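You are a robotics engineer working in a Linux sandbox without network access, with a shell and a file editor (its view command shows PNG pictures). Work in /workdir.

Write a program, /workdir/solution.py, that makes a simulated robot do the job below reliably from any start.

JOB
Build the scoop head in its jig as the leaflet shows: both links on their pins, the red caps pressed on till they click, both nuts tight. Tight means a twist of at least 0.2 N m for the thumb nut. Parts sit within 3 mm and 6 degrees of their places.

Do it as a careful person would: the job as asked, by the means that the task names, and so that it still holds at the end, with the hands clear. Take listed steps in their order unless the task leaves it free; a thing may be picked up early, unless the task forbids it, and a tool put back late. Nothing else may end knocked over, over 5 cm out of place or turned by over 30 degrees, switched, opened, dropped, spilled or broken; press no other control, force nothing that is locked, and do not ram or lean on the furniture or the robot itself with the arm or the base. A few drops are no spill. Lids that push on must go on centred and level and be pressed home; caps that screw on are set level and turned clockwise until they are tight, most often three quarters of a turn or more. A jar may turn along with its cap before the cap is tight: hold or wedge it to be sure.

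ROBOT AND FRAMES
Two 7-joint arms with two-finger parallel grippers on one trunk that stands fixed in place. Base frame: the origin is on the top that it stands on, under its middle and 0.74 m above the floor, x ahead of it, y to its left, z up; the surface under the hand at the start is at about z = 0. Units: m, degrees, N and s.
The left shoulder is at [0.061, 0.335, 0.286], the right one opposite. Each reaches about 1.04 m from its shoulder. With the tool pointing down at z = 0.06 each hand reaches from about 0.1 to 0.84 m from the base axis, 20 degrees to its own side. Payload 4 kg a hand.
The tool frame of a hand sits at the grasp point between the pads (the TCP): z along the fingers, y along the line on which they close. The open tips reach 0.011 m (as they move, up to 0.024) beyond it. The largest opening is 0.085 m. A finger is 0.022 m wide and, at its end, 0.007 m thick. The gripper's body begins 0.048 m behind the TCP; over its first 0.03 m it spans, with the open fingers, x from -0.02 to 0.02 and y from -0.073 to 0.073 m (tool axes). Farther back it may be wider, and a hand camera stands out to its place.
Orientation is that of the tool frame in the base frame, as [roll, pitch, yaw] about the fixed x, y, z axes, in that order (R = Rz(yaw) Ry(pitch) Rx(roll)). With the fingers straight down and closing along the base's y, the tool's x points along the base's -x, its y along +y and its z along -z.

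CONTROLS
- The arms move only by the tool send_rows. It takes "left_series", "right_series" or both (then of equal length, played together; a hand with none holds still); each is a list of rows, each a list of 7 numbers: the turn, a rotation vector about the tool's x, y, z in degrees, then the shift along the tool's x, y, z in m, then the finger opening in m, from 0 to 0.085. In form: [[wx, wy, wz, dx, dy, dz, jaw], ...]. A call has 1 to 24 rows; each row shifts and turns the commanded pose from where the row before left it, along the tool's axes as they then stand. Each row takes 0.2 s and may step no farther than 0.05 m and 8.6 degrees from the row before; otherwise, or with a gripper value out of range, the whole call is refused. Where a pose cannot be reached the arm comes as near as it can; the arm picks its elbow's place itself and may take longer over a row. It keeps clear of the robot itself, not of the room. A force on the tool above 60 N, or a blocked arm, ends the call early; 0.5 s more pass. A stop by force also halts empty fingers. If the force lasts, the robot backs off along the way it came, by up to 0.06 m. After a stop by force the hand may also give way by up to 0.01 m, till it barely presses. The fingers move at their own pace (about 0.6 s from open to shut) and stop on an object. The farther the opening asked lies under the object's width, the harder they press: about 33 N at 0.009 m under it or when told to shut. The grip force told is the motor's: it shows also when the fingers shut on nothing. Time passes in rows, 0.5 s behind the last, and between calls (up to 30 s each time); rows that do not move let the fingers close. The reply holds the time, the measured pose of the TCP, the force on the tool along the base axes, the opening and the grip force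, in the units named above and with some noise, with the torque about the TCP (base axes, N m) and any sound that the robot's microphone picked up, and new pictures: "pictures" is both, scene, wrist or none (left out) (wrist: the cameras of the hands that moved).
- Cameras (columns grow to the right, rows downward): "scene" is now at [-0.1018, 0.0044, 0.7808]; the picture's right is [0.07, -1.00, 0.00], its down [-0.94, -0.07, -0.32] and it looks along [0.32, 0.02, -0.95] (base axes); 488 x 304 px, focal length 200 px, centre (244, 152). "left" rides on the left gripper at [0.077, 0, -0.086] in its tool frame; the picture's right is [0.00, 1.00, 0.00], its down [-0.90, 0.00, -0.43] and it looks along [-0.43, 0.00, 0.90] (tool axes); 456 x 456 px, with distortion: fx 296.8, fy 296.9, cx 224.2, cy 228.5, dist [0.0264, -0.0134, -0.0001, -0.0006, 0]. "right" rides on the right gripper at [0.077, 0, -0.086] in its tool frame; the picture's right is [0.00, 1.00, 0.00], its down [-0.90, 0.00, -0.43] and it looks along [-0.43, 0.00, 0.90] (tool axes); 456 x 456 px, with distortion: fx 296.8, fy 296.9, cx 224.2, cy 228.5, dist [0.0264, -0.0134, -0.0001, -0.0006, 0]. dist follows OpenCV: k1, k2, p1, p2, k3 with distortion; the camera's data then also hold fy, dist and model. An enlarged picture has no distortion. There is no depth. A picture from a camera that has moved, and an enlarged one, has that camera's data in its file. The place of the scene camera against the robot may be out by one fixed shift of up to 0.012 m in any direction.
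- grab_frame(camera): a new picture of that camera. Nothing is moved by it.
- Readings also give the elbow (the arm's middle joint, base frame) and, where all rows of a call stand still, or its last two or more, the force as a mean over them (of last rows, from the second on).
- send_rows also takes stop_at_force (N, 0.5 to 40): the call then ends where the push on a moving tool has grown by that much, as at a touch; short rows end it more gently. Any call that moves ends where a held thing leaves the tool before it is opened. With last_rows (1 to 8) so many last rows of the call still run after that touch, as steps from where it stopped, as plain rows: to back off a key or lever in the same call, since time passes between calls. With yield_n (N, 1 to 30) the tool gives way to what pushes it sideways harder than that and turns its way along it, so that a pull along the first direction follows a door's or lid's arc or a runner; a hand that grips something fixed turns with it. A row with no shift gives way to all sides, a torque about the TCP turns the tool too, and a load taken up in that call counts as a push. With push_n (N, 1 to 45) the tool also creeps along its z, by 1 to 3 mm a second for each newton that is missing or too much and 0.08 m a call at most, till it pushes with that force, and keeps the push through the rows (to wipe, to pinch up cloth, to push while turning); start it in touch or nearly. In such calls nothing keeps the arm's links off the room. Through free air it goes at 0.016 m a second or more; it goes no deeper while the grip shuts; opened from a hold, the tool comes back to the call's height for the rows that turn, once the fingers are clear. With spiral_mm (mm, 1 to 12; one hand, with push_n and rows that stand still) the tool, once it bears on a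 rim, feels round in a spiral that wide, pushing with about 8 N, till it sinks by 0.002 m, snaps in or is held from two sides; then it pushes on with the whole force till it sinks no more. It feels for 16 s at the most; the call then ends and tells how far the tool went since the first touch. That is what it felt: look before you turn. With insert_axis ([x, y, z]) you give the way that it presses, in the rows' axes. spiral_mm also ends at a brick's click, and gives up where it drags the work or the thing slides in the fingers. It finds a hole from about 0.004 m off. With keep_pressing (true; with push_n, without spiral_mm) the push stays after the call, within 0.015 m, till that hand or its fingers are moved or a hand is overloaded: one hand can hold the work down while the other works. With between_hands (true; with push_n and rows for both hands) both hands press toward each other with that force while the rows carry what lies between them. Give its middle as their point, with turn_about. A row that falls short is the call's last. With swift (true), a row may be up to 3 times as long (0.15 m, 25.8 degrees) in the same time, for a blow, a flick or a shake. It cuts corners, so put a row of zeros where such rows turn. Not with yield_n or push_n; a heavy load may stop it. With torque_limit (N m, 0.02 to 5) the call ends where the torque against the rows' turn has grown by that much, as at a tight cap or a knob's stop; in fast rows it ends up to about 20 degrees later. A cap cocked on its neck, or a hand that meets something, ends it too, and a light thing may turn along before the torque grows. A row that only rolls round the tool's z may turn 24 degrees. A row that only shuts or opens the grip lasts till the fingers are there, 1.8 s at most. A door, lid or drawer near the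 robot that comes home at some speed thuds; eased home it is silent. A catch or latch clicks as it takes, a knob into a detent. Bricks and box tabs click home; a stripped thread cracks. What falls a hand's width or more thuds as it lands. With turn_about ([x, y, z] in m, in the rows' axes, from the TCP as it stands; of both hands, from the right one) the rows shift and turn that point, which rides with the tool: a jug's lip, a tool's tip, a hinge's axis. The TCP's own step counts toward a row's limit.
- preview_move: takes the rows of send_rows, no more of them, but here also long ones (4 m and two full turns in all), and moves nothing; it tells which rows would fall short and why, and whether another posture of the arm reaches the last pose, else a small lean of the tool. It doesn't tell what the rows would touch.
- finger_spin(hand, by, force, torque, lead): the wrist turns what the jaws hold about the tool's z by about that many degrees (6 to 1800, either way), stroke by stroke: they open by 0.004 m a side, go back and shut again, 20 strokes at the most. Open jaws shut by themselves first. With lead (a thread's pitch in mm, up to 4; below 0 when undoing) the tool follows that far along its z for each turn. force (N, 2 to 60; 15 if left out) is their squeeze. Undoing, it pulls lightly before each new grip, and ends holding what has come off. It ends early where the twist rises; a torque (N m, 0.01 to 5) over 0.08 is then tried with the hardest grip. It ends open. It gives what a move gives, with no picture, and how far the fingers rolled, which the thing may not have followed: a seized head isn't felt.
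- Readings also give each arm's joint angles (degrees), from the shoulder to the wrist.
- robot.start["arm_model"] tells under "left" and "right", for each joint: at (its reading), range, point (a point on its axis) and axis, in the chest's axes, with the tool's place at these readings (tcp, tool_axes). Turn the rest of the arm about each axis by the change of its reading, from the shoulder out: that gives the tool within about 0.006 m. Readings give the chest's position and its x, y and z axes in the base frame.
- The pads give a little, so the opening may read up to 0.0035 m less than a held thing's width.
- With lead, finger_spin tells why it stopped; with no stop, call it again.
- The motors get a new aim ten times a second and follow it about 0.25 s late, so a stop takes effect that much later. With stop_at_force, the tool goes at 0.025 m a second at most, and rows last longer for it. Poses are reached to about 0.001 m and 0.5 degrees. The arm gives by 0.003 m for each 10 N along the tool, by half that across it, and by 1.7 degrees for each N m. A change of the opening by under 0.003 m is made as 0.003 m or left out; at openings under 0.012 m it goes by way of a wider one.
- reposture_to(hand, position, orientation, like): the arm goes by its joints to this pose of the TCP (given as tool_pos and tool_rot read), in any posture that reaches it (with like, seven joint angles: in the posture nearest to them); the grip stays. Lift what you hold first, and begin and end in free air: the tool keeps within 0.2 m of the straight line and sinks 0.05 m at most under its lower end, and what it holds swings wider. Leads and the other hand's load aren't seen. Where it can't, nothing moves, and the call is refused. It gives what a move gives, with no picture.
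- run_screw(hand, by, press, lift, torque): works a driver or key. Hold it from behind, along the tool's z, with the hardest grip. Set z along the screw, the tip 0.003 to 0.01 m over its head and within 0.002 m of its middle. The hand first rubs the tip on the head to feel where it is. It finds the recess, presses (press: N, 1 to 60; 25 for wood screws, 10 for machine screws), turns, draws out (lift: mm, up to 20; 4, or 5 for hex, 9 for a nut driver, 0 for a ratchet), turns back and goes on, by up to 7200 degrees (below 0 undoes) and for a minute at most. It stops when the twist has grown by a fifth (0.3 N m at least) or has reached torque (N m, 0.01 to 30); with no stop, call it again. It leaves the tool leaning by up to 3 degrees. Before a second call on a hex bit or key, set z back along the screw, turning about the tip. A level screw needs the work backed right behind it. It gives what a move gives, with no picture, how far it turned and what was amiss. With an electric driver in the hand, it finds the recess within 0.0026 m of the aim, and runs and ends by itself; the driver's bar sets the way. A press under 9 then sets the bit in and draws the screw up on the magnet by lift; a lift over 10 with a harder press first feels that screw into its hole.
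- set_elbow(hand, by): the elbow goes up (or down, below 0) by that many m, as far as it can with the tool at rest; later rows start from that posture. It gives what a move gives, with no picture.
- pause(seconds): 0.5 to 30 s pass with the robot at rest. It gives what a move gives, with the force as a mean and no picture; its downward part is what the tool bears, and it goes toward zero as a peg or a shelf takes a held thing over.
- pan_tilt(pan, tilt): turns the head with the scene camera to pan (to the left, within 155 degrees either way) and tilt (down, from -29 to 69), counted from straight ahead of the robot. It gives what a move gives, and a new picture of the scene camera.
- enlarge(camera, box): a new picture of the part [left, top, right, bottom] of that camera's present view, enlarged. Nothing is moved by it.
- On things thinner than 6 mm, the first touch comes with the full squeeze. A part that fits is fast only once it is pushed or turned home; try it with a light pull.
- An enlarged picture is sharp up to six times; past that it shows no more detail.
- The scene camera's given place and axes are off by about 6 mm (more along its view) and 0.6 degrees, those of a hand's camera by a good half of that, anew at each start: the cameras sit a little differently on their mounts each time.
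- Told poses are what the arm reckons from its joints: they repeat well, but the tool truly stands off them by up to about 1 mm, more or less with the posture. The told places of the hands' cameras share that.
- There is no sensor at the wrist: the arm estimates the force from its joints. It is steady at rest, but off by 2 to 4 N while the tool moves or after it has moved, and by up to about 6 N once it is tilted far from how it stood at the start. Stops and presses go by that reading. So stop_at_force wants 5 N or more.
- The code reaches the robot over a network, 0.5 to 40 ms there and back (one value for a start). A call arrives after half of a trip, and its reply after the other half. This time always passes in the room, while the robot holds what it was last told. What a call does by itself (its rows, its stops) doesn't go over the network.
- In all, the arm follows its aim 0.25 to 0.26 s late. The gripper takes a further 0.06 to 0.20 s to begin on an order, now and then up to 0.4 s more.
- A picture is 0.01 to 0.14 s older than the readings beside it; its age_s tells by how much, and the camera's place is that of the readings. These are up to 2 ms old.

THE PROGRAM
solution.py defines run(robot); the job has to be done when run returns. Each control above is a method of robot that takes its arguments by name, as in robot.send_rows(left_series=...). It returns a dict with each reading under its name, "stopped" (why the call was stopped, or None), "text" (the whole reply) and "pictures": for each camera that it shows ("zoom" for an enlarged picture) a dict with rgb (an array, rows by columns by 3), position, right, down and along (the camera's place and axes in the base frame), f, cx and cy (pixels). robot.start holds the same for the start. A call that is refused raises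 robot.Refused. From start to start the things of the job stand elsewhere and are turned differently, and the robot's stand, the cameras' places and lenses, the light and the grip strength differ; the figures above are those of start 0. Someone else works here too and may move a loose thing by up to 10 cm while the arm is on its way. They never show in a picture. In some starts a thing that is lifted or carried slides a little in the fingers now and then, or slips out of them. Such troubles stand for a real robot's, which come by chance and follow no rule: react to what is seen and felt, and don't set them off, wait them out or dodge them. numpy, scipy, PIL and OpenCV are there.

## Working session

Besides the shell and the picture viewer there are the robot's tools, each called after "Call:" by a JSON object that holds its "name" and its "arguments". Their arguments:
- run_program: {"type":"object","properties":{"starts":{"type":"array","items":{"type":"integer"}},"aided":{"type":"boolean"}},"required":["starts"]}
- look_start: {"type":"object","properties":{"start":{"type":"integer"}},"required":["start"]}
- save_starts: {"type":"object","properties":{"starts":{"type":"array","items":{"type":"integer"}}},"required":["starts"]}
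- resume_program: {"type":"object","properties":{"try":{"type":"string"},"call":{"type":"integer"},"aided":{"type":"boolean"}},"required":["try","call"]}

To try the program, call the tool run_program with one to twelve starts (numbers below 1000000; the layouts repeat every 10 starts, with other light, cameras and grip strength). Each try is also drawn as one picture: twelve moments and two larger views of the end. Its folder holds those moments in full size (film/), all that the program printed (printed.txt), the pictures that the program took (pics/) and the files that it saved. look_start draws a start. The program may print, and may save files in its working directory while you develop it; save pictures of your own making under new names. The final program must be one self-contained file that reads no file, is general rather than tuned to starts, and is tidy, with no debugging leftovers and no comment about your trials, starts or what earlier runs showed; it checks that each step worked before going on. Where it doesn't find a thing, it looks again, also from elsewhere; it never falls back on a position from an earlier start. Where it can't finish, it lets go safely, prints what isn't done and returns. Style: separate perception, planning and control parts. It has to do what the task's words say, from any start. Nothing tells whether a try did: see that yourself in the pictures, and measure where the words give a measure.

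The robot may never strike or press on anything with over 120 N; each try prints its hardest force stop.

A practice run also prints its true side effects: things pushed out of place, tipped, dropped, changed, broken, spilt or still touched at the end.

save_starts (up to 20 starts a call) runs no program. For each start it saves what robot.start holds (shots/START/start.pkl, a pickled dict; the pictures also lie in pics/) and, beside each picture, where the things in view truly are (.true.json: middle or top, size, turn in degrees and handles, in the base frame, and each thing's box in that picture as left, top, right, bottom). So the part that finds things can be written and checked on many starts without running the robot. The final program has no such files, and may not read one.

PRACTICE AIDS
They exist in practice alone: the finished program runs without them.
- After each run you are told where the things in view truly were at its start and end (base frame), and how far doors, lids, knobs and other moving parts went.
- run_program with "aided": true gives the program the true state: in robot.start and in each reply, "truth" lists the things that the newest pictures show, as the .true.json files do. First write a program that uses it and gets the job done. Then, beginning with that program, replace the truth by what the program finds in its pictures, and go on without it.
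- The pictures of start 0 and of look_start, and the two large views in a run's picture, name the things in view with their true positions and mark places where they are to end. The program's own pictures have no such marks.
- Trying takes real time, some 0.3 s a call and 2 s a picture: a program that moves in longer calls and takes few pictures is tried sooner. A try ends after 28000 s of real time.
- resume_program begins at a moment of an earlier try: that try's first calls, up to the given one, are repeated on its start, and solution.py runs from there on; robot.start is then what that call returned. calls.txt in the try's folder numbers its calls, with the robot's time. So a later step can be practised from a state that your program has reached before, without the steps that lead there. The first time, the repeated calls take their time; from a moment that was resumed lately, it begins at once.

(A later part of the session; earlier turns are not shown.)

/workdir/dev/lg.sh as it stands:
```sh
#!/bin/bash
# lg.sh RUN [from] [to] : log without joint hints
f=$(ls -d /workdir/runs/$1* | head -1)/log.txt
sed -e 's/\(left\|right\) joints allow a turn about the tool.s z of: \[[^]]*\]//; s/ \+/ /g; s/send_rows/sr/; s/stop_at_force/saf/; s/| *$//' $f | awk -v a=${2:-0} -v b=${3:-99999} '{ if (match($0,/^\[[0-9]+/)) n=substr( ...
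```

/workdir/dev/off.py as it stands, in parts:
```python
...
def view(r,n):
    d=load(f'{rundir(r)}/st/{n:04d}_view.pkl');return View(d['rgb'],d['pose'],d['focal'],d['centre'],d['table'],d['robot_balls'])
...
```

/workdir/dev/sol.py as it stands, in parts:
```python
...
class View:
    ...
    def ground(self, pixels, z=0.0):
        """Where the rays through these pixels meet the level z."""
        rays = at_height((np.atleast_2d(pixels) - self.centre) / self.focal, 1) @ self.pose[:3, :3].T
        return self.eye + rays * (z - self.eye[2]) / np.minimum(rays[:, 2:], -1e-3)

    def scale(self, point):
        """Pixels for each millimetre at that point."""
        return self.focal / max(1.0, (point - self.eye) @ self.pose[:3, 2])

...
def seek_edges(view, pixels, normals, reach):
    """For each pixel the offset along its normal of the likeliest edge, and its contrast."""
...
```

```bash
cd /workdir; W=200 dev/lg.sh 028_start43 | grep -v '^\[[^]]*\] \. ' | grep  'STEP\|!!\|TRUE\|suspects\|fit_fallen\|choose ->\|hand_over' | awk '{ if (match($0,/^\[[0-9]+/)) n=substr($0,2,RLENGTH-1)+0; if (n>=640) print }' | head -50
```

```text
[642 1153s t=834] === STEP cover
[642 1153s t=834] choose -> right cover at (488.0,63.8,-0.0 yaw -172.4 lean 0.2) grasp (553.5,72.5,23.1 yaw 7.6 lean 179.8) open 57.8 merit 36 direct True onward False rest 0 goal (425.2,-72.8,70.8 ya
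[645 1157s t=836] choose -> right cover at (489.3,63.7,-0.5 yaw -172.4 lean 0.0) grasp (554.7,72.4,22.8 yaw 7.6 lean 180.0) open 57.8 merit 36 direct True onward False rest 0 goal (425.2,-72.8,70.8 ya
[652 1164s t=843] TRUE cover plate [554. 72. 11.] tilt 0
[661 1180s t=857] TRUE cover plate [358. -73. 75.] tilt 0
[667 1187s t=864] === STEP front nut
[667 1187s t=864] choose -> left nut at (662.3,51.4,0.9 yaw -0.0 lean 0.0) grasp (662.3,51.4,30.8 yaw -0.0 lean 180.0) open 38.5 merit 38 direct True onward False rest 0 goal (350.9,-72.5,83.7 yaw -0.
[670 1192s t=869] choose -> left nut at (662.4,51.3,0.2 yaw -0.0 lean 0.0) grasp (662.4,51.3,30.1 yaw 15.0 lean 180.0) open 38.5 merit 38 direct True onward False rest 0 goal (350.9,-72.5,83.7 yaw -0.
[677 1199s t=877] TRUE thumb nut [663. 51. 17.] tilt 0
[692 1339s t=1031] TRUE thumb nut [350. -73. 89.] tilt 0
[698 1420s t=1089] === STEP back nut
[698 1421s t=1089] choose -> left nut at (130.8,-187.1,14.7 yaw 16.9 lean 90.0) grasp (154.8,-179.8,31.4 yaw -163.1 lean 125.0) open 38.5 merit -2 direct False onward False rest 0 goal (338.9,-184.4,1
[704 1430s t=1095] fit_fallen nut [704] (141.6,-185.4,8.8 yaw 172.3 lean 50.5) d [ 2.22 -0.87 -5.95 74.78 1.36 158.22] sup 0.91
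[707 1436s t=1098] fit_fallen nut [707, 704] (140.6,-186.1,7.4 yaw -4.6 lean 51.3) d [-7.95 -0.46 -7.09 -1.13 51.26 -2.77] sup 0.88
[711 1456s t=1114] fit_fallen nut [711, 707, 704] (140.5,-186.0,7.3 yaw -2.8 lean 51.4) d [-7.15 0.07 -5.78 -0.32 51.36 -1.85] sup 0.88
[711 1458s t=1114] choose -> left nut at (140.5,-186.0,7.3 yaw -2.8 lean 51.4) grasp (156.6,-186.2,36.3 yaw 179.4 lean 155.0) open 38.5 merit 14 direct False onward False rest 0 goal (338.9,-184.4,0.0
[719 1469s t=1129] TRUE thumb nut [ 147. -186. 21.] tilt 51
[722 1473s t=1132] TRUE thumb nut [ 213. -230. 14.] tilt 90
[723 1475s t=1134] TRUE thumb nut [ 218. -228. 13.] tilt 90
[723 1475s t=1134] !! Trouble the nut slipped out
[723 1475s t=1134] === STEP back nut
[739 1485s t=1134] suspects 739 5.0 s ['[ 406. -107. 6.] 4', '[ 312. -355. 16.] 111', '[ 313. -355. 16.] 116', '[ 360. -123. 10.] 77']
[753 1522s t=1175] fit_fallen nut [753] (404.3,-102.0,16.9 yaw 177.0 lean 177.2) d [ -2. 5. 10.52 -4.72 -179.79 -4.34] sup 0.76
[760 1538s t=1190] fit_fallen nut [760, 753] (404.3,-102.5,16.8 yaw -3.1 lean 172.7) d [ -0.05 -0.88 8.85 -172.72 4.63 -1.96] sup 0.73
[763 1544s t=1193] fit_fallen nut [763, 760, 753] (404.3,-101.9,16.3 yaw -2.8 lean 168.3) d [ -0.19 -0.58 8.45 -168.23 4.24 0.67] sup 0.71
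[763 1547s t=1193] !! Trouble no way was found to take the nut
[763 1547s t=1193] === STEP back nut
[763 1549s t=1193] !! Trouble no way was found to take the nut
[767 1561s t=1208] === STEP back nut
[767 1564s t=1208] !! Trouble no way was found to take the nut
[767 1564s t=1208] === STEP back nut
[767 1567s t=1208] !! Trouble no way was found to take the nut
[767 1567s t=1208] === STEP back nut
[767 1569s t=1208] !! Trouble no way was found to take the nut
[769 1576s t=1218] === STEP back nut
[769 1579s t=1218] !! Trouble no way was found to take the nut
[769 1579s t=1218] === STEP back nut
[769 1581s t=1218] !! Trouble no way was found to take the nut
[769 1581s t=1218] === STEP back nut
[769 1584s t=1218] !! Trouble no way was found to take the nut
[771 1592s t=1227] === STEP back nut
[771 1594s t=1227] !! Trouble no way was found to take the nut
```

```bash
cd /workdir; python3 - <<'E'
import cv2,numpy as np
r='runs/028_start43/ov/'
ims=[cv2.resize(cv2.imread(r+f),(400,400),interpolation=cv2.INTER_AREA) for f in ('0753_nut.png','0760_nut.png','0763_nut.png')]
s=cv2.imread(r+'0739_suspects.png');print(s.shape)
s=cv2.resize(s,(1200,int(1200*s.shape[0]/s.shape[1])),interpolation=cv2.INTER_AREA)
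cv2.imwrite('pics/a.png',np.vstack([np.hstack(ims[:3]),s]))
E
```

```text
(1216, 1952, 3)
```

View /workdir/pics/a.png

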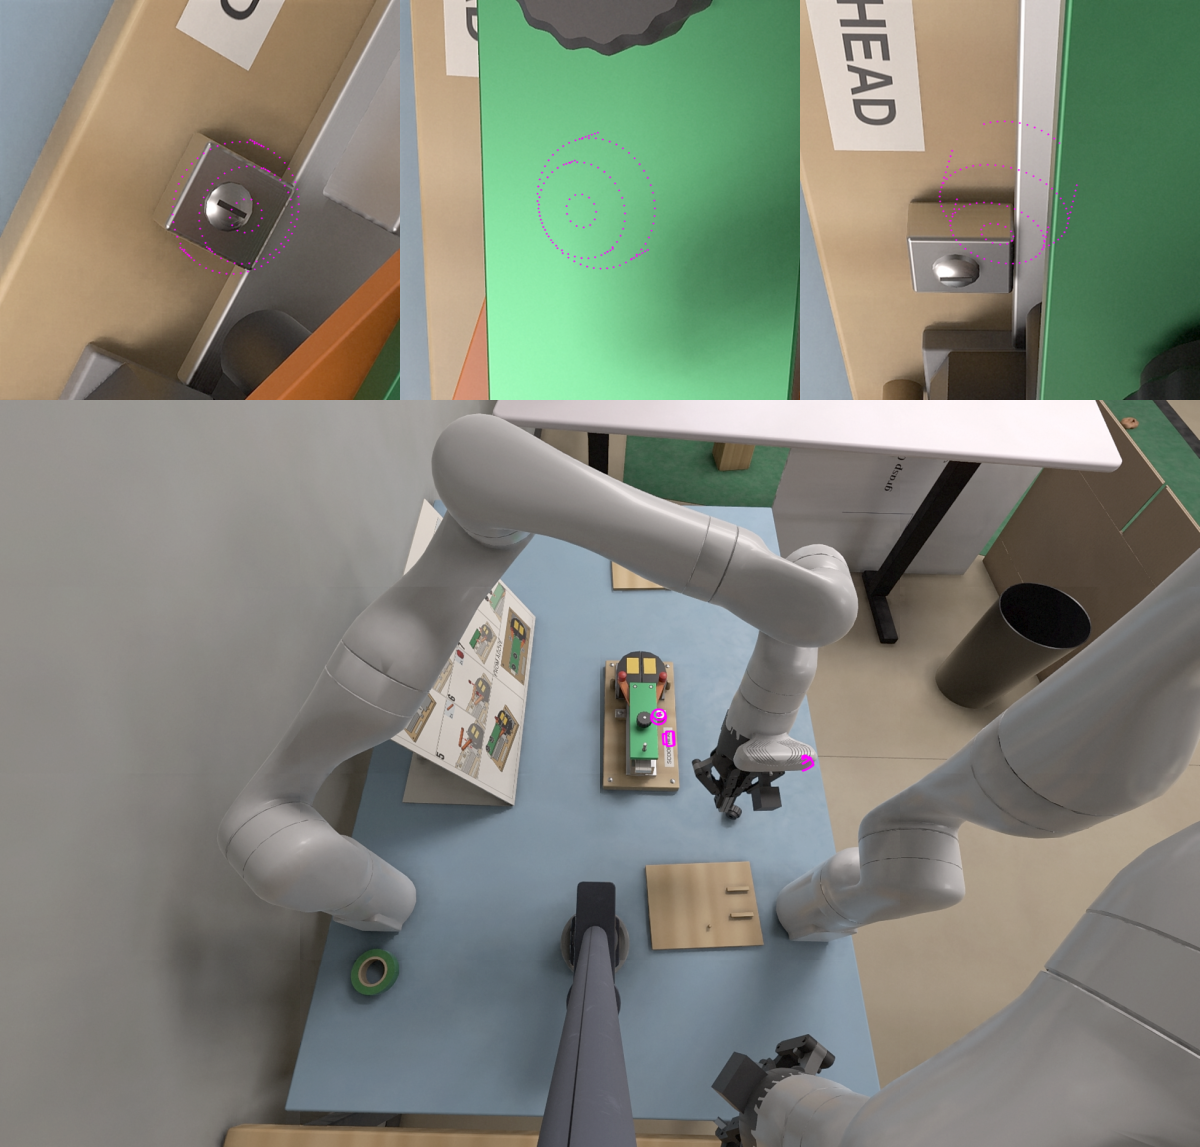

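```bash
cd /workdir; W=170 dev/lg.sh 028_start40 | grep -v '^\[[^]]*\] \. ' | grep  'STEP\|!!\|INJ\|suspects\|hand_over\|choose ->' | cut -c1-150| awk '{ if (match($0,/^\[[0-9]+/)) n=substr($0,2,RLENGTH-1)+0; if (n>=130) print }' | grep -v 'direct T' | head -110
```

```text
[130 190s t=148] choose -> left right jaw at (400.7,218.9,0.0 yaw -90.0 lean 0.0) grasp (400.7,221.9,52.9 yaw -90.0 lean 180.0) open 30.0 merit 29 dir
[142 214s t=163] choose -> left right jaw at (400.1,216.2,0.6 yaw -90.0 lean 0.0) grasp (400.1,219.2,53.5 yaw -90.0 lean 180.0) open 30.0 merit 29 dir
[168 254s t=198] === STEP front bush
[168 255s t=198] choose -> left bush at (184.7,-233.4,7.7 yaw -0.0 lean 0.1) grasp (184.7,-233.5,37.1 yaw 165.0 lean 179.9) open 24.0 merit 29 direct 
[172 263s t=205] choose -> left bush at (186.7,-236.5,7.8 yaw -0.0 lean 0.0) grasp (186.7,-236.5,37.2 yaw 165.0 lean 180.0) open 24.0 merit 29 direct 
[183 283s t=219] === INJECT DROP bush (234.3,129.8,141.2 yaw -96.6 lean 179.7)
[185 285s t=221] !! Trouble the bush slipped out
[185 285s t=221] === STEP front bush
[201 292s t=221] suspects 201 0.4 s ['[202. 361. 8.] 1']
[201 292s t=221] !! Trouble the left hand found no place from which to see the bush
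[215 320s t=249] !! Trouble the right hand found no place from which to see the bush
[232 352s t=278] suspects 232 0.3 s ['[201. 365. 7.] 1']
[247 381s t=302] suspects 247 0.3 s ['[217. 144. 53.] 77']
[262 406s t=323] suspects 262 0.3 s ['[203. 364. 9.] 27']
[265 411s t=326] !! Trouble the bush is not where it seemed to be
[267 415s t=330] suspects 267 0.0 s []
[273 429s t=346] suspects 273 0.0 s []
[280 446s t=361] suspects 280 0.0 s []
[286 459s t=371] suspects 286 0.0 s []
[302 467s t=371] suspects 302 0.1 s []
[312 507s t=413] suspects 312 0.2 s []
[316 519s t=422] suspects 316 0.0 s []
[318 524s t=426] suspects 318 0.0 s []
[321 530s t=433] suspects 321 0.0 s []
[326 555s t=458] suspects 326 0.3 s ['[226. 141. 55.] 81']
[334 569s t=469] !! Trouble the bush is not where it seemed to be
[336 575s t=474] suspects 336 0.1 s []
[340 585s t=484] suspects 340 0.0 s []
[343 592s t=488] suspects 343 0.5 s ['[243. 18. 63.] 81', '[212. 26. 63.] 76']
[352 608s t=498] !! Trouble the bush is not where it seemed to be
[368 636s t=517] !! Trouble the bush is not where it seemed to be
[384 643s t=517] suspects 384 0.0 s []
[387 647s t=522] !! Trouble the bush is not where it seemed to be
[392 656s t=531] suspects 392 0.1 s []
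[407 687s t=557] suspects 407 0.0 s []
[409 692s t=561] suspects 409 0.0 s []
[412 695s t=563] !! Trouble the bush is not where it seemed to be
[418 707s t=578] suspects 418 0.0 s []
[422 717s t=588] suspects 422 0.1 s []
[426 729s t=600] suspects 426 0.0 s []
[431 743s t=612] suspects 431 0.2 s ['[194. 374. 10.] 20']
[447 777s t=640] suspects 447 0.0 s []
[463 786s t=640] suspects 463 0.3 s ['[202. 361. 8.] 1']
[482 828s t=674] suspects 482 0.3 s ['[202. 364. 8.] 1']
[497 859s t=698] suspects 497 0.0 s []
[501 871s t=708] suspects 501 0.0 s []
[510 898s t=733] suspects 510 0.0 s []
[513 906s t=740] suspects 513 0.3 s ['[200. 361. 10.] 31']
[531 947s t=774] suspects 531 0.0 s []
[536 958s t=787] suspects 536 0.0 s []
[538 964s t=790] suspects 538 0.6 s ['[219. 24. 62.] 22', '[250. 22. 63.] 29']
[545 975s t=799] !! Trouble the bush is not where it seemed to be
[555 991s t=810] !! Trouble the bush is not where it seemed to be
[561 1004s t=826] suspects 561 0.0 s []
[582 1045s t=865] suspects 582 0.0 s []
[590 1060s t=881] suspects 590 0.0 s []
[593 1067s t=888] suspects 593 0.1 s []
[593 1068s t=888] choose -> right bush at (201.4,362.5,-0.2 yaw -7.0 lean 0.0) grasp (201.4,362.5,29.2 yaw -7.0 lean 180.0) open 24.0 merit 29 direct 
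[614 1102s t=918] choose -> right bush at (201.3,362.4,-0.4 yaw -173.0 lean 0.0) grasp (201.3,362.4,29.0 yaw 142.0 lean 180.0) open 24.0 merit 29 dire
[625 1124s t=940] !! Trouble the bush slipped out
[625 1124s t=940] === STEP front bush
[641 1131s t=940] suspects 641 0.1 s []
[649 1151s t=960] suspects 649 0.4 s ['[295. 371. 9.] 70', '[184. 114. 10.] 60']
[673 1187s t=988] !! Trouble the bush is not where it seemed to be
[675 1190s t=990] suspects 675 0.1 s []
[678 1195s t=995] suspects 678 0.0 s []
[683 1206s t=1009] suspects 683 0.0 s []
[686 1210s t=1013] suspects 686 0.0 s []
[702 1216s t=1013] suspects 702 0.1 s []
[704 1223s t=1019] suspects 704 0.0 s []
[707 1228s t=1024] suspects 707 0.0 s []
[709 1232s t=1028] suspects 709 0.0 s []
[716 1245s t=1044] suspects 716 0.0 s []
[718 1250s t=1047] suspects 718 0.0 s []
[721 1257s t=1053] suspects 721 0.6 s ['[216. 138. 54.] 84', '[285. 379. 11.] 27']
[733 1277s t=1066] !! Trouble the bush is not where it seemed to be
[736 1281s t=1069] !! Trouble the bush is not where it seemed to be
[739 1286s t=1074] suspects 739 0.0 s []
[742 1293s t=1083] suspects 742 0.0 s []
[751 1316s t=1108] suspects 751 0.0 s []
[761 1338s t=1130] suspects 761 0.0 s []
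[777 1345s t=1130] suspects 777 0.3 s ['[291. 368. 9.] 81']
[789 1367s t=1148] suspects 789 0.1 s []
[791 1372s t=1151] suspects 791 0.0 s []
[794 1379s t=1157] suspects 794 0.0 s []
[797 1388s t=1165] suspects 797 0.0 s []
[802 1398s t=1173] suspects 802 0.0 s []
[810 1414s t=1188] suspects 810 0.0 s []
[816 1428s t=1200] suspects 816 0.0 s []
[818 1432s t=1203] suspects 818 0.1 s []
[821 1438s t=1209] suspects 821 0.0 s []
[824 1446s t=1215] suspects 824 0.0 s []
[840 1454s t=1215] suspects 840 0.1 s []
[843 1462s t=1222] suspects 843 0.1 s []
[846 1469s t=1228] suspects 846 0.0 s []
[849 1476s t=1236] suspects 849 0.0 s []
[856 1488s t=1249] suspects 856 0.0 s []
[861 1500s t=1262] suspects 861 0.0 s []
[864 1507s t=1269] suspects 864 0.0 s []
[868 1515s t=1278] suspects 868 0.0 s []
[871 1522s t=1286] suspects 871 0.0 s []
[876 1534s t=1298] suspects 876 0.2 s ['[198. 154. 10.] 43']
[879 1538s t=1301] !! Trouble the bush is not where it seemed to be
[882 1544s t=1306] suspects 882 0.0 s []
[890 1558s t=1323] suspects 890 0.0 s []
[898 1578s t=1344] suspects 898 0.0 s []
[902 1585s t=1351] suspects 902 0.0 s []
[906 1596s t=1359] suspects 906 0.0 s []
[906 1602s t=1359] choose -> left bush at (285.0,376.8,5.6 yaw 148.5 lean 89.6) grasp (302.7,366.4,27.8 yaw -30.5 lean 145.0) open 24.0 merit -7 direc
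[919 1632s t=1381] choose -> left bush at (301.1,367.9,5.6 yaw -159.7 lean 87.9) grasp (304.9,365.7,26.5 yaw -29.6 lean 135.0) open 24.0 merit -21 dir
```

```bash
cd /workdir; W=170 dev/lg.sh 028_start40 | grep  'TRUE bush\|fit_fallen bush\|not where\|INJ\|slipped' | sed 's/ d \[.*\] sup/ sup/; s/ [0-9]*s t=[0-9]*//' | head -120
```

```text
[1] TRUE bush [201. 362. 10.] tilt 0
[7] TRUE bush [ 187. -236. 18.] tilt 0
[71] === INJECT DROP right jaw (310.9,221.4,164.1 yaw 21.8 lean 179.8)
[73] !! Trouble the right jaw slipped out
[179] TRUE bush [ 187. -236. 27.] tilt 0
[180] TRUE bush [ 194. -224. 26.] tilt 0
[183] === INJECT DROP bush (234.3,129.8,141.2 yaw -96.6 lean 179.7)
[184] TRUE bush [219. 131. 58.] tilt 90
[185] !! Trouble the bush slipped out
[218] fit_fallen bush [218] (201.1,362.9,-1.5 yaw 7.0 lean 0.3) sup 0.98
[221] fit_fallen bush [221, 218] (201.3,362.8,-0.5 yaw -150.0 lean 0.3) sup 1.0
[228] fit_fallen bush [228, 221, 218] (201.6,362.8,-0.1 yaw 173.0 lean 0.2) sup 0.94
[235] fit_fallen bush [235] (200.4,362.9,-0.8 yaw -33.1 lean 0.2) sup 1.0
[238] fit_fallen bush [238, 235] (200.7,362.6,0.6 yaw 120.0 lean 0.1) sup 1.0
[242] fit_fallen bush [242, 238, 235] (200.7,362.7,0.2 yaw 5.0 lean 0.0) sup 1.0
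[250] fit_fallen bush [250] (234.9,139.0,60.8 yaw 21.0 lean 89.6) sup 0.83
[253] fit_fallen bush [253, 250] (227.5,131.6,57.5 yaw -1.4 lean 89.1) sup 1.0
[257] fit_fallen bush [257, 253, 250] (227.8,131.6,57.6 yaw 4.7 lean 89.9) sup 1.0
[265] fit_fallen bush [265] (200.8,363.0,0.8 yaw 7.0 lean 0.4) sup 1.0
[265] !! Trouble the bush is not where it seemed to be
[330] fit_fallen bush [330] (210.3,127.8,5.4 yaw 152.6 lean 52.9) sup 0.69
[334] fit_fallen bush [334, 330] (215.1,136.8,17.6 yaw -148.0 lean 71.2) sup 0.35
[334] !! Trouble the bush is not where it seemed to be
[346] fit_fallen bush [346] (253.2,31.0,65.3 yaw -172.4 lean 71.3) sup 0.78
[349] fit_fallen bush [349, 346] (252.6,30.3,63.8 yaw -172.5 lean 71.1) sup 0.58
[352] fit_fallen bush [352, 349, 346] (252.4,30.0,63.1 yaw -172.5 lean 71.1) sup 0.43
[352] !! Trouble the bush is not where it seemed to be
[355] fit_fallen bush [355] (217.6,-0.7,68.3 yaw 119.1 lean 81.6) sup 0.56
[358] fit_fallen bush [358, 355] (218.6,-1.0,69.0 yaw 118.8 lean 81.5) sup 0.56
[361] fit_fallen bush [361, 358, 355] (217.0,13.6,52.9 yaw -21.9 lean 77.6) sup 0.58
[365] fit_fallen bush [365, 361, 358] (217.1,23.3,53.0 yaw -138.2 lean 81.1) sup 0.52
[368] fit_fallen bush [368, 365, 361] (216.7,23.0,52.3 yaw -149.8 lean 76.4) sup 0.38
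[368] !! Trouble the bush is not where it seemed to be
[387] fit_fallen bush [387] (206.4,374.7,-0.8 yaw -117.1 lean 70.2) sup 0.12
[387] !! Trouble the bush is not where it seemed to be
[395] fit_fallen bush [395] (201.3,362.6,-1.3 yaw -7.0 lean 0.2) sup 0.99
[401] fit_fallen bush [401, 395] (201.3,362.1,0.3 yaw -7.0 lean 0.1) sup 1.0
[404] fit_fallen bush [404, 401, 395] (201.2,362.3,0.6 yaw -7.0 lean 0.5) sup 1.0
[412] fit_fallen bush [412] (617.8,525.0,3.1 yaw -65.4 lean 34.8) sup 0.8
[412] !! Trouble the bush is not where it seemed to be
[434] fit_fallen bush [434] (200.8,362.5,0.6 yaw 2.1 lean 0.3) sup 1.0
[438] fit_fallen bush [438, 434] (201.3,362.7,0.6 yaw -0.0 lean 0.5) sup 1.0
[444] fit_fallen bush [444, 438, 434] (201.1,362.6,0.8 yaw 0.0 lean 0.2) sup 1.0
[467] fit_fallen bush [467] (200.3,362.4,-0.6 yaw 133.2 lean 0.2) sup 1.0
[470] fit_fallen bush [470, 467] (200.6,362.4,0.4 yaw 160.1 lean 0.0) sup 1.0
[476] fit_fallen bush [476, 470, 467] (200.7,362.3,0.4 yaw -19.9 lean 0.1) sup 0.91
[485] fit_fallen bush [485] (201.0,362.4,-1.0 yaw -148.0 lean 0.3) sup 1.0
[488] fit_fallen bush [488, 485] (201.2,362.5,-0.8 yaw -173.0 lean 0.3) sup 1.0
[494] fit_fallen bush [494, 488, 485] (201.4,362.5,-0.1 yaw 7.0 lean 0.6) sup 1.0
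[516] fit_fallen bush [516] (201.5,361.5,-0.9 yaw 60.0 lean 0.3) sup 1.0
[526] fit_fallen bush [526, 516] (201.4,362.0,0.3 yaw 4.9 lean 0.2) sup 1.0
[529] fit_fallen bush [529, 526, 516] (201.5,362.5,0.0 yaw 58.0 lean 1.1) sup 0.95
[542] fit_fallen bush [542] (220.5,30.9,64.6 yaw -178.5 lean 70.8) sup 0.77
[545] fit_fallen bush [545, 542] (218.5,29.8,59.2 yaw -178.8 lean 69.9) sup 0.27
[545] !! Trouble the bush is not where it seemed to be
[548] fit_fallen bush [548] (248.3,1.1,64.6 yaw 84.8 lean 80.1) sup 0.61
[555] fit_fallen bush [555, 548] (246.0,14.8,47.9 yaw -7.0 lean 60.6) sup 0.42
[555] !! Trouble the bush is not where it seemed to be
[568] fit_fallen bush [568] (201.1,361.3,-0.1 yaw 173.0 lean 0.3) sup 1.0
[573] fit_fallen bush [573, 568] (201.3,361.8,0.9 yaw 173.0 lean 0.6) sup 0.99
[576] fit_fallen bush [576, 573, 568] (201.4,362.5,-0.2 yaw -7.0 lean 0.2) sup 0.88
[606] fit_fallen bush [606] (201.0,362.6,-1.0 yaw 24.9 lean 0.2) sup 1.0
[609] fit_fallen bush [609, 606] (201.2,362.5,-0.5 yaw 172.0 lean 0.4) sup 1.0
[614] fit_fallen bush [614, 609, 606] (201.4,362.4,-0.4 yaw -173.0 lean 0.6) sup 1.0
[623] TRUE bush [201. 362. 18.] tilt 0
[625] TRUE bush [293. 372. 6.] tilt 90
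[625] !! Trouble the bush slipped out
[652] fit_fallen bush [652] (300.9,367.9,5.0 yaw 141.7 lean 89.1) sup 1.0
[656] fit_fallen bush [656, 652] (301.1,367.8,6.3 yaw -118.2 lean 90.0) sup 1.0
[659] fit_fallen bush [659, 656, 652] (284.7,377.3,6.1 yaw 39.0 lean 89.7) sup 1.0
[662] fit_fallen bush [662] (176.0,103.6,5.8 yaw 0.1 lean 11.9) sup 0.74
[665] fit_fallen bush [665, 662] (178.8,103.5,7.2 yaw -179.5 lean 73.9) sup 0.71
[670] fit_fallen bush [670, 665, 662] (165.4,112.6,7.5 yaw 0.7 lean 89.9) sup 0.6
[673] fit_fallen bush [673, 670, 665] (165.4,112.5,7.4 yaw 5.3 lean 89.4) sup 0.39
[673] !! Trouble the bush is not where it seemed to be
[724] fit_fallen bush [724] (284.6,376.7,5.5 yaw 58.9 lean 89.9) sup 1.0
[727] fit_fallen bush [727, 724] (301.0,367.2,5.4 yaw -128.4 lean 89.1) sup 1.0
[730] fit_fallen bush [730, 727, 724] (284.7,376.7,5.6 yaw -27.6 lean 90.0) sup 1.0
[733] fit_fallen bush [733] (222.7,141.4,53.1 yaw -174.8 lean 82.0) sup 0.41
[733] !! Trouble the bush is not where it seemed to be
[736] fit_fallen bush [736] (284.7,376.9,6.2 yaw -113.5 lean 89.5) sup 1.0
[736] !! Trouble the bush is not where it seemed to be
[780] fit_fallen bush [780] (284.6,375.8,5.3 yaw 64.1 lean 89.6) sup 1.0
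[784] fit_fallen bush [784, 780] (300.8,367.3,6.3 yaw -30.6 lean 88.6) sup 0.96
[787] fit_fallen bush [787, 784, 780] (285.0,376.8,5.6 yaw 148.5 lean 89.6) sup 0.89
[879] fit_fallen bush [879] (202.6,158.2,2.9 yaw 56.5 lean 37.8) sup 0.05
[879] !! Trouble the bush is not where it seemed to be
[913] fit_fallen bush [913] (301.0,368.1,5.4 yaw -121.9 lean 89.9) sup 1.0
[916] fit_fallen bush [916, 913] (301.2,367.9,5.7 yaw -148.3 lean 88.6) sup 0.99
[919] fit_fallen bush [919, 916, 913] (301.1,367.9,5.6 yaw -159.7 lean 87.9) sup 0.98
[928] TRUE bush [293. 373. 15.] tilt 90
[935] TRUE bush [231. 277. 36.] tilt 179
[936] TRUE bush [232. 278. 19.] tilt 179
[937] TRUE bush [231. 278. 11.] tilt 179
[960] fit_fallen bush [960] (230.8,278.6,-0.7 yaw 177.0 lean 0.2) sup 1.0
[963] fit_fallen bush [963, 960] (230.9,278.4,-1.3 yaw 32.0 lean 0.3) sup 0.98
[966] fit_fallen bush [966, 963, 960] (231.6,278.1,-0.0 yaw 92.0 lean 0.1) sup 0.84
[992] fit_fallen bush [992] (230.4,200.4,82.7 yaw -175.5 lean 8.8) sup 0.37
[992] !! Trouble the bush is not where it seemed to be
[1016] fit_fallen bush [1016] (230.9,279.1,-0.9 yaw 10.0 lean 0.3) sup 1.0
[1019] fit_fallen bush [1019, 1016] (231.4,278.3,0.6 yaw 10.0 lean 0.1) sup 1.0
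[1023] fit_fallen bush [1023, 1019, 1016] (231.4,278.3,0.6 yaw 42.0 lean 0.0) sup 0.86
[1049] fit_fallen bush [1049] (233.0,272.6,-2.9 yaw 110.0 lean 13.6) sup 0.87
[1055] fit_fallen bush [1055, 1049] (231.4,277.6,0.1 yaw 6.1 lean 0.4) sup 0.98
[1059] fit_fallen bush [1059, 1055, 1049] (231.4,277.7,0.3 yaw 6.1 lean 0.6) sup 0.98
[1062] fit_fallen bush [1062] (231.4,278.7,-1.0 yaw -173.6 lean 0.4) sup 1.0
[1066] fit_fallen bush [1066, 1062] (231.7,277.8,0.3 yaw -120.0 lean 0.6) sup 1.0
[1072] fit_fallen bush [1072, 1066, 1062] (231.2,277.6,0.6 yaw 15.0 lean 0.2) sup 0.92
[1075] fit_fallen bush [1075] (202.0,91.3,1.8 yaw -3.0 lean 0.0) sup -0.05
[1075] !! Trouble the bush is not where it seemed to be
[1098] fit_fallen bush [1098] (112.7,-514.8,14.7 yaw 171.8 lean 88.1) sup 0.16
[1098] !! Trouble the bush is not where it seemed to be
[1101] fit_fallen bush [1101] (210.4,133.2,6.3 yaw -7.2 lean 43.9) sup 0.59
[1104] fit_fallen bush [1104, 1101] (220.1,133.5,14.5 yaw 122.3 lean 84.1) sup 0.8
[1109] fit_fallen bush [1109, 1104, 1101] (227.4,131.8,55.1 yaw 68.3 lean 87.4) sup 0.75
[1109] !! Trouble the bush is not where it seemed to be
[1115] fit_fallen bush [1115] (237.5,278.3,-2.8 yaw 172.5 lean 15.0) sup 0.87
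[1118] fit_fallen bush [1118, 1115] (231.7,277.9,0.3 yaw -173.0 lean 0.2) sup 1.0
[1122] fit_fallen bush [1122, 1118, 1115] (231.7,278.2,0.1 yaw -173.0 lean 0.5) sup 1.0
[1127] fit_fallen bush [1127] (231.0,284.7,-3.4 yaw -92.6 lean 15.7) sup 0.84
```

```bash
cd /workdir; W=200 dev/lg.sh 028_start40 1130 | grep  'TRUE\|fit_fallen\|!!\|INJ\|STEP\|hand_over\|choose ->.*direct F' | sed 's/ d \[.*\] sup/ sup/; s/ [0-9]*s t=[0-9]*//' | grep -v 'fit_fallen bush' | cut -c1-170 | head -130
```

```text
[1356] TRUE bush [227. 150. 64.] tilt 180
[1359] TRUE bush [217. 112. 58.] tilt 90
[1364] === STEP back bush
[1409] !! Trouble the bush is not where it seemed to be
[1462] !! Trouble the bush is not where it seemed to be
[1478] !! Trouble the bush is not where it seemed to be
[1484] !! Trouble the bush is not where it seemed to be
[1526] !! Trouble the bush is not where it seemed to be
[1564] choose -> left bush at (207.9,109.9,58.2 yaw -176.5 lean 83.4) grasp (231.2,111.4,81.8 yaw -176.4 lean 135.0) open 24.0 merit -6 direct False onward False rest 0 g
[1575] choose -> left bush at (226.7,109.6,57.6 yaw 92.3 lean 89.9) grasp (203.2,109.0,79.6 yaw -178.5 lean 135.0) open 24.0 merit -20 direct False onward False rest 0 go
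[1635] === STEP slider
[1650] === INJECT DROP slider (309.6,116.3,137.4 yaw 3.8 lean 179.5)
[1652] !! Trouble the slider slipped out
[1652] === STEP slider
[1673] fit_fallen slider [1673] (277.9,140.9,19.5 yaw 161.0 lean 9.7) sup 0.98
[1676] fit_fallen slider [1676, 1673] (277.8,141.0,19.7 yaw 161.0 lean 9.6) sup 0.99
[1680] fit_fallen slider [1680, 1676, 1673] (277.8,141.0,19.8 yaw 161.0 lean 9.6) sup 0.89
[1680] choose -> left slider at (277.8,141.0,19.8 yaw 161.0 lean 9.6) grasp (330.5,124.0,35.6 yaw -19.3 lean 164.8) open 38.2 merit 18 direct False onward False rest 0 go
[1686] fit_fallen slider [1686] (277.9,140.6,19.6 yaw 161.1 lean 9.5) sup 1.0
[1689] fit_fallen slider [1689, 1686] (278.1,140.4,20.0 yaw 161.1 lean 10.2) sup 0.99
[1692] fit_fallen slider [1692, 1689, 1686] (278.2,140.5,19.8 yaw 161.0 lean 10.0) sup 0.99
[1692] choose -> left slider at (278.2,140.5,19.8 yaw 161.0 lean 10.0) grasp (330.9,123.8,35.4 yaw -19.3 lean 164.7) open 38.2 merit 18 direct False onward False rest 0 g
[1705] !! Trouble the slider slipped out
[1705] === STEP slider
[1724] fit_fallen slider [1724] (365.0,168.4,0.5 yaw 82.1 lean 0.8) sup 0.98
[1728] fit_fallen slider [1728, 1724] (364.9,168.4,0.5 yaw 82.1 lean 1.2) sup 0.98
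[1731] fit_fallen slider [1731, 1728, 1724] (364.8,168.5,0.6 yaw 82.1 lean 0.7) sup 0.99
[1736] fit_fallen slider [1736] (364.8,168.3,0.8 yaw 82.1 lean 0.7) sup 1.0
[1739] fit_fallen slider [1739, 1736] (365.0,168.3,0.7 yaw 82.1 lean 0.7) sup 1.0
[1743] fit_fallen slider [1743, 1739, 1736] (365.0,168.4,0.8 yaw 82.1 lean 0.6) sup 1.0
[1764] TRUE slider [227. 175. 80.] tilt 1
[1769] TRUE slider [227. 174. 61.] tilt 0
[1771] TRUE slider [227. 169. 62.] tilt 0
[1776] TRUE bush [227. 199. 62.] tilt 0
[1776] === STEP left link
[1786] TRUE link [ 211. -262. 26.] tilt 0
[1792] TRUE link [251. 88. 86.] tilt 0
[1795] TRUE link [251. 86. 66.] tilt 0
[1800] === STEP right link
[1800] choose -> left link at (139.5,450.9,15.6 yaw 111.0 lean 0.6) grasp (133.5,466.9,43.7 yaw 111.0 lean 145.6) open 23.4 merit 2 direct False onward False rest 0 goal 
[1805] choose -> left link at (126.7,462.9,14.9 yaw 109.4 lean 0.0) grasp (120.9,479.3,42.8 yaw 109.4 lean 145.0) open 23.4 merit 4 direct False onward False rest 0 goal 
[1815] TRUE link [127. 463. 27.] tilt 0
[1822] TRUE link [192. 318. 29.] tilt 0
[1823] TRUE link [192. 318. 12.] tilt 0
[1824] TRUE link [192. 318. 4.] tilt 0
[1849] TRUE link [203. 88. 86.] tilt 0
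[1850] TRUE link [203. 88. 74.] tilt 0
[1866] TRUE link [202. 87. 66.] tilt 0
[1871] === STEP left cap
[1882] TRUE pin cap [236. -92. 23.] tilt 0
[1889] TRUE pin cap [263. 54. 79.] tilt 0
[1895] === STEP right cap
[1905] TRUE pin cap [312. 165. 16.] tilt 1
[1912] TRUE pin cap [191. 53. 79.] tilt 0
[1918] === STEP cover
[1930] TRUE cover plate [ 258. -123. 12.] tilt 0
[1941] TRUE cover plate [227. 141. 75.] tilt 0
[1946] === STEP front nut
[1946] !! Trouble no way was found to take the nut
[1946] === STEP front nut
[1965] fit_fallen nut [1965] (271.1,228.9,18.2 yaw -84.9 lean 113.3) sup 0.36
[1965] !! Trouble the nut is not where it seemed to be
[1968] fit_fallen nut [1968] (393.6,396.7,0.8 yaw 140.0 lean 0.2) sup 0.95
[1971] fit_fallen nut [1971, 1968] (393.2,396.4,0.1 yaw -3.0 lean 0.8) sup 0.93
[1975] fit_fallen nut [1975, 1971, 1968] (393.4,396.2,0.0 yaw 72.0 lean 0.5) sup 0.87
[1979] fit_fallen nut [1979] (412.0,-381.5,2.0 yaw -149.7 lean 1.9) sup 0.94
[1982] fit_fallen nut [1982, 1979] (412.4,-381.6,-0.3 yaw 117.0 lean 0.6) sup 0.92
[1988] fit_fallen nut [1988, 1982, 1979] (412.3,-381.6,-0.7 yaw 5.0 lean 0.6) sup 0.92
[1995] fit_fallen nut [1995] (412.7,-382.3,2.3 yaw -3.0 lean 1.0) sup 0.95
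[2001] fit_fallen nut [2001, 1995] (412.9,-382.0,-0.8 yaw -3.0 lean 0.2) sup 0.89
[2005] fit_fallen nut [2005, 2001, 1995] (412.8,-381.6,-0.7 yaw -3.0 lean 0.3) sup 0.87
[2013] TRUE thumb nut [ 413. -382. 17.] tilt 0
[2015] === INJECT DROP nut (438.3,-134.7,142.1 yaw -28.6 lean 179.9)
[2016] TRUE thumb nut [ 438. -135. 9.] tilt 0
[2017] !! Trouble the nut slipped out
[2017] === STEP front nut
[2037] fit_fallen nut [2037] (437.8,-135.3,1.9 yaw 90.0 lean 2.4) sup 0.88
[2040] fit_fallen nut [2040, 2037] (436.1,-133.7,0.0 yaw 89.7 lean 7.5) sup 0.82
[2045] fit_fallen nut [2045, 2040, 2037] (437.4,-134.9,-0.4 yaw 2.0 lean 1.0) sup 0.83
[2050] fit_fallen nut [2050] (392.5,396.4,1.7 yaw 72.0 lean 2.2) sup 0.97
[2053] fit_fallen nut [2053, 2050] (392.6,395.9,-0.6 yaw -108.0 lean 1.6) sup 0.93
[2056] fit_fallen nut [2056, 2053, 2050] (392.9,396.1,-0.4 yaw -7.0 lean 0.5) sup 0.94
[2065] TRUE thumb nut [393. 396. 17.] tilt 0
[2076] TRUE thumb nut [227. 150. 89.] tilt 0
[2082] === STEP back nut
[2090] fit_fallen nut [2090] (437.6,-135.4,2.8 yaw -2.0 lean 0.9) sup 0.9
[2098] fit_fallen nut [2098, 2090] (438.0,-134.9,-1.1 yaw 80.0 lean 0.3) sup 0.87
[2101] fit_fallen nut [2101, 2098, 2090] (438.3,-135.1,-0.9 yaw 80.0 lean 0.9) sup 0.88
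[2113] TRUE thumb nut [ 438. -135. 17.] tilt 0
[2116] === INJECT DROP nut (360.5,70.4,141.9 yaw -81.6 lean 179.9)
[2117] TRUE thumb nut [361. 69. 9.] tilt 0
[2118] !! Trouble the nut slipped out
[2118] === STEP back nut
[2139] fit_fallen nut [2139] (361.2,69.3,1.6 yaw 3.0 lean 1.5) sup 0.94
[2142] fit_fallen nut [2142, 2139] (361.0,69.8,-0.5 yaw -177.0 lean 0.7) sup 0.93
[2147] fit_fallen nut [2147, 2142, 2139] (361.0,69.5,-0.4 yaw 73.0 lean 0.8) sup 0.9
[2152] fit_fallen nut [2152] (361.6,69.1,0.7 yaw -178.0 lean 1.5) sup 0.91
[2161] fit_fallen nut [2161, 2152] (361.7,69.1,0.2 yaw 92.0 lean 0.7) sup 0.86
[2167] fit_fallen nut [2167, 2161, 2152] (361.5,69.2,-0.0 yaw 2.0 lean 0.4) sup 0.87
[2176] TRUE thumb nut [362. 70. 16.] tilt 0
[2187] TRUE thumb nut [227. 200. 89.] tilt 0
```

```bash
cd /workdir/dev; cat > t1.py <<'E'
from off import *
rng=np.random.default_rng(0)
def chance(v):
    px=rng.uniform(30,v.size-30,(600,2));a=rng.uniform(0,6.3,600);n=np.c_[np.cos(a),np.sin(a)]
    sc=v.scale(v.ground(v.size/2,10)[0]);w=max(1.5,.6*sc)
    o,c=seek_edges(v,px,n,w)
    return sc,np.percentile(c,(25,50,75)),(c>3.2).mean(),v.rgb.mean()
for r,ns in (('028_start42',(230,240,246,251,272,282,285)),('028_start43',(704,753,760,763)),('028_start40',(218,250,330,346,662,1104,1979))):
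    for n in ns: print(r,n,*[np.round(x,2) for x in chance(view(r,n))])
E
python3 t1.py
```

```text
028_start42 230 6.33 [1.3 1.7 2.4] 0.09 87.53
028_start42 240 6.2 [1.5 2.1 3. ] 0.22 74.67
028_start42 246 6.07 [1.1 1.5 2.1] 0.1 126.45
028_start42 251 6.25 [1.4 1.9 2.5] 0.13 89.34
028_start42 272 6.36 [2.  2.7 3.9] 0.37 46.58
028_start42 282 6.4 [1.8 2.6 3.8] 0.34 58.69
028_start42 285 6.39 [2.1 2.9 4. ] 0.42 45.49
028_start43 704 5.62 [1.  1.4 2. ] 0.1 89.04
028_start43 753 5.86 [0.9 1.4 2.3] 0.19 90.98
028_start43 760 5.73 [0.7 1.  1.3] 0.05 114.4
028_start43 763 5.81 [0.9 1.2 2.1] 0.18 96.22
028_start40 218 6.45 [1.3 1.7 2.3] 0.06 98.61
028_start40 250 4.8 [1.1 1.7 2.7] 0.2 123.92
028_start40 330 5.33 [1.2 1.7 2.9] 0.23 124.92
028_start40 346 5.02 [1.1 1.6 2.4] 0.18 115.85
028_start40 662 6.39 [1.3 1.9 3.3] 0.27 123.92
028_start40 1104 6.26 [1.7 2.3 3.4] 0.28 72.12
028_start40 1979 5.78 [0.9 1.2 1.6] 0.07 123.29
```

```bash
cd /workdir; sed -n 150,345p src/20_models.py
```

```text
    def height(self):
        return float(self.corners[:, 2].max())

    @cached_property
    def balls(self):
        """Small balls that stand in for the thing while it is carried."""
        points = np.r_[self.marks, self.corners[::2]]
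        return np.c_[points, np.zeros(len(points))]


def edge_samples(start, end, spacing, weight):
    start, end = np.asarray(start, float), np.asarray(end, float)
    length = np.linalg.norm(end - start)
    count = max(2, round(length / spacing))
    points = start + np.outer((np.arange(count) + 1) / (count + 1), end - start)
    return np.c_[points, np.tile(np.r_[(end - start) / length, weight], (count, 1))]


PIVOT_Y, PIVOT_TOP = 14.0, 78.0
STUD_XS, STUD_TOP = (-75.0, -125.0), 97.0
PLATE_TOP, BLOCK_TOP, LINK_LEVEL, CAP_LEVEL, COVER_LEVEL, NUT_LEVEL = 21.3, 52.0, 61.0, 69.0, 71.0, 79.0
JAW_PIN, JAW_PIN_TOP = (21.0, 22.0), 57.5
SLIDER_PIN_Y, SLIDER_PIN_TOP, SLIDER_X = 12.0, 17.6, -45.0
LINK_SPAN, NUT_PITCH = 70.25, 1.0


def make_jig():
    """The origin lies between the pivots; x runs from the studs to the pad."""
    shape = Shape("jig", WOOD, 10, (-30, 0, 15.6))
    board = rectangle(-164.5, 104.4, -65.6, 65.6)
    shape.block(board, 0, 15.6)
    shape.rim(board, 15.6, 0.7)
    shape.rim(rectangle(-125.3, -45, -58.3, -42), 15.7, 3)
    boxes = [(13.8, 95, -45.9, 45.9, 15.6, PLATE_TOP), (-152, 12.9, -26, 26, 15.6, PLATE_TOP),
             (-143.5, -32.6, -19.9, 19.9, PLATE_TOP, BLOCK_TOP),
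             (-31, -13.3, 26, 46, 15.6, 24), (-31, -13.3, -46, -26, 15.6, 24)]
    for *sides, bottom, top in boxes:
        shape.block(rectangle(*sides), bottom, top)
        shape.rim(rectangle(*sides), top)
    for side in (1, -1):
        shape.pin(0, side * PIVOT_Y, PLATE_TOP, PIVOT_TOP)
        shape.rod(42, side * 52.5, 5, 15.6, 37.8, 0.5, bevel=2)
        shape.patch(-145, 85, side * 62, side * 62, 15.6, 12, 1)
    for x in STUD_XS:
        shape.pin(x, 0, BLOCK_TOP, STUD_TOP)
    shape.patch(-160, 101, -45, 45, 15.6, 2, 6)
    shape.patch(22, 88, -38, 38, PLATE_TOP, 5, 5, NEUTRAL)
    shape.patch(-135, 0, -12, 12, BLOCK_TOP, 6, 2, NEUTRAL)
    return shape


def make_jaw(side):
    """The jaw for the pivot on that side; the origin is the middle of its hub."""
    top, pin = 39.6, (JAW_PIN[0], side * JAW_PIN[1])
    shape = Shape("left jaw" if side > 0 else "right jaw", DARK | NEUTRAL, 6, (57.2, side * 1.4, top),
                  grip=Grip([(-3, 0), (-5, 0)], top, 11.0, 18.0),
                  spare_grips=[Grip([pin], JAW_PIN_TOP, 15.5, 6.0, ALL_ROUND),
                               Grip([(44, side * 9.1)], top, 11.0, 45.0)])
    shape.patch_paints = [DARK, DARK | NEUTRAL | YELLOW]
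    mirror = np.array([1, side])
    body = mirror * np.array([(91.5, -13.4), (88.7, 3.7), (78.8, 18.6), (62, 28.6), (42.2, 31.6),
                              (24.1, 30.6), (12, 25.5), (12, -13.4)])
    shape.block(body, 0, top)
    shape.rim(body, top)
    shape.rim(body, 0, 0.3)
    shape.wall(body, 0, top, 0.7)
    shape.rim(mirror * rectangle(39.9, 74.5, -9.37, 12.15), top + 0.05, 3)
    shape.block(rectangle(6, 12, -6, 6), 0, top)
    shape.rod(0, 0, 9, 0, top)
    for z, weight in ((top, 1), (0, 0)):
        shape.arc(0, 0, 9, z, 1.5 * weight, 50, 310)
        shape.arc(0, 0, 3.2, z, 0.7 * weight)
    shape.pin(*pin, top, JAW_PIN_TOP)
    shape.patch(42.5, 72, side * -7, side * 9.5, top, 6, 4, YELLOW)
    inside = body * 0.9 + 0.1 * body.mean(0)
    inside = np.r_[inside, (inside + np.roll(inside, 1, 0)) / 2, circle(0, 0, 6.5, 8)]
    shape.mark(at_height(inside, top))
    shape.mark(at_height(inside[::2], 4), shape.paint | YELLOW)
    return shape


def make_bush():
    shape = Shape("bush", YELLOW, 2, (0, 0, 11), 0, Grip([(0, 0)], 19.0, 14.0, 12.0))
    shape.reversible = True
    shape.rod(0, 0, 6, 0, 19)
    shape.arc(0, 0, 6, 19)
    shape.arc(0, 0, 3.2, 19)
    shape.arc(0, 0, 3.2, 0)
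    shape.arc(0, 0, 6, 0, 0.3)
    shape.mark(at_height(circle(0, 0, 4.7, 12), 19))
    for z in (3, 10):
        shape.mark(at_height(circle(0, 0, 4.5, 8), z), YELLOW | DARK)
    return shape


def make_slider():
    """The origin lies between the two pins."""
    top = 9.0
    shape = Shape("slider", PALE, 4, (-48, 0, top), grip=Grip([(-50, 0), (-35, 0), (-70, 0)], top, 7.0, 26.2),
                  spare_grips=[Grip([(-98, 0)], top, 7.0, 26.2), Grip([(0, 0)], top, 7.0, 38.2),
                               Grip([(0, SLIDER_PIN_Y), (0, -SLIDER_PIN_Y)], SLIDER_PIN_TOP, 7.5, 6.0, ALL_ROUND)])
    shape.patch_paints = [WHITE, PALE, NEUTRAL]
    outline = [(9, -19.1), (9, 19.1), (-9, 19.1), (-9, 13.1), (-111, 13.1), (-111, -13.1),
               (-9, -13.1), (-9, -19.1)]
    shape.rim(outline, top)
    shape.rim(outline, 0, 0.3)
    shape.block(rectangle(-9, 9, -19.1, 19.1), 0, top)
    shape.wall(rectangle(-9, 9, -19.1, 19.1), 0, top, 0.5)
    shape.wall(rectangle(-111, 0, -13.1, 13.1), 0, top, 0.5)
    for x0, x1 in ((-12.75, -9), (-62.8, -36.8), (-111, -86.9)):
        shape.block(rectangle(x0, x1, -6.3, 6.3), 0, top)
    for x0, x1 in ((-36.8, -12.75), (-86.9, -62.8)):
        shape.rim(rectangle(x0, x1, -6.3, 6.3), top)
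        shape.rim(rectangle(x0, x1, -6.3, 6.3), 0, 0)
        shape.patch(x0 + 7, x1 - 7, 0, 0, top / 2, 3, 1, BLUE | DARK | WOOD | GREEN)
    for side in (1, -1):
        shape.block(rectangle(-111, -9, side * 6.3, side * 13.1), 0, top)
        shape.pin(0, side * SLIDER_PIN_Y, top, SLIDER_PIN_TOP)
    shape.patch(-108, -12, -10, 10, top, 12, 2)
    shape.patch(-6, 6, -17, 17, top, 3, 2)
    shape.patch(-6, 6, -16, 16, top, 2, 2)
    shape.patch(-105, 5, 0, 0, top, 3, 1)
    return shape


def make_link():
    top, half = 8.0, LINK_SPAN / 2
    shape = Shape("link", ORANGE, 3, (0, 0, top), 180, Grip([(-11, 0)], top, 6.4, 11.4),
                  [Grip([(half, 0)], top, 6.4, 13.6, ALL_ROUND), Grip([(half, 0), (-half, 0)], top, 6.4, 13.6)])
    shape.reversible = True
    shape.block(rectangle(4 - half, half - 4, -5.7, 5.7), 0, top)
    for side in (1, -1):
        shape.line((5 - half, side * 5.7, top), (half - 5, side * 5.7, top))
        shape.line((5 - half, side * 5.7, 0), (half - 5, side * 5.7, 0), 0.3)
        shape.rod(side * half, 0, 6.8, 0, top)
        shape.arc(side * half, 0, 6.8, top, 1.5, -20 - 90 * side, 200 - 90 * side)
        shape.arc(side * half, 0, 6.8, 0, 0.3, -20 - 90 * side, 200 - 90 * side)
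        shape.arc(side * half, 0, 3.3, top, 1.5)
        shape.mark(at_height(circle(side * half, 0, 5, 6), top))
    shape.patch(7 - half, half - 7, -3.8, 3.8, top, 10, 2)
    return shape


def make_cap():
    shape = Shape("cap", RED, 2, (0, 0, 8), 0, Grip([(0, 0)], 14.5, 11.5, 14.0))
    shape.rod(0, 0, 7, 0, 12)
    shape.dome(7, 12, 15.2, 2)
    shape.arc(0, 0, 7, 12)
    shape.arc(0, 0, 7, 0, 0.5)
    shape.arc(0, 0, 3.1, 0, 1.5)
    for z in (2, 7, 12):
        shape.mark(at_height(circle(0, 0, 5, 8), z))
    return shape


def make_cover():
    """The origin lies between the two holes for the pivots."""
    top = 8.0
    shape = Shape("cover", GREEN, 6, (-66, 0, top), grip=Grip([(-66, 0), (-85, 0), (-100, 0)], top, 6.4, 45.8),
                  spare_grips=[Grip([(-40, 0), (-120, 0), (-12, 0)], top, 6.4, 45.8)])
    shape.reversible = True
    outline = rectangle(-140, 7.9, -22.9, 22.9)
    shape.block(outline, 0, top)
    shape.rim(outline, top)
    shape.rim(outline, 0, 0.3)
    shape.wall(outline, 0, top)
    for x, y in [(0, PIVOT_Y), (0, -PIVOT_Y)] + [(x, 0) for x in STUD_XS]:
        shape.arc(x, y, 3.6, top, 2)
    shape.patch(-137, 5, -20, 20, top, 12, 2)
    shape.patch(-137, 5, -7, 7, top, 5, 2)
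    return shape


def make_nut():
    shape = Shape("nut", DARK, 3, (0, 0, 13), 0, Grip([(0, 0)], 18.0, 12.0, 26.5))
    shape.roughness, shape.patch_paints = 0.25, [DARK, DARK | NEUTRAL]
    shape.rod(0, 0, 9.4, 0, 6, 0.5)
    shape.rod(0, 0, 13, 6, 17, 0.7)
    shape.block(circle(0, 0, 11.7), 17, 18)
    for radius, z, weight in ((11.7, 18, 1), (3.25, 18, 2), (12.8, 17, 0), (13, 6, 0.7), (9.4, 0, 0.3), (3.25, 0, 2)):
        shape.arc(0, 0, radius, z, weight)
    shape.mark(at_height(circle(0, 0, 7, 8), 17))
    for z in (9, 17):
        shape.mark(at_height(circle(0, 0, 11, 12), z))
    return shape


def make_board():
    """The small wooden board that a link lies on."""
    shape = Shape("board", WOOD, 10, (0, 0, 8), 180)
    outline = rectangle(-65, 65, -85, 85)
    shape.block(outline, 0, 8)
    shape.rim(outline, 8)
    shape.patch(-60, 60, -80, 80, 8, 7, 9, WOOD | ORANGE)
    return shape
```

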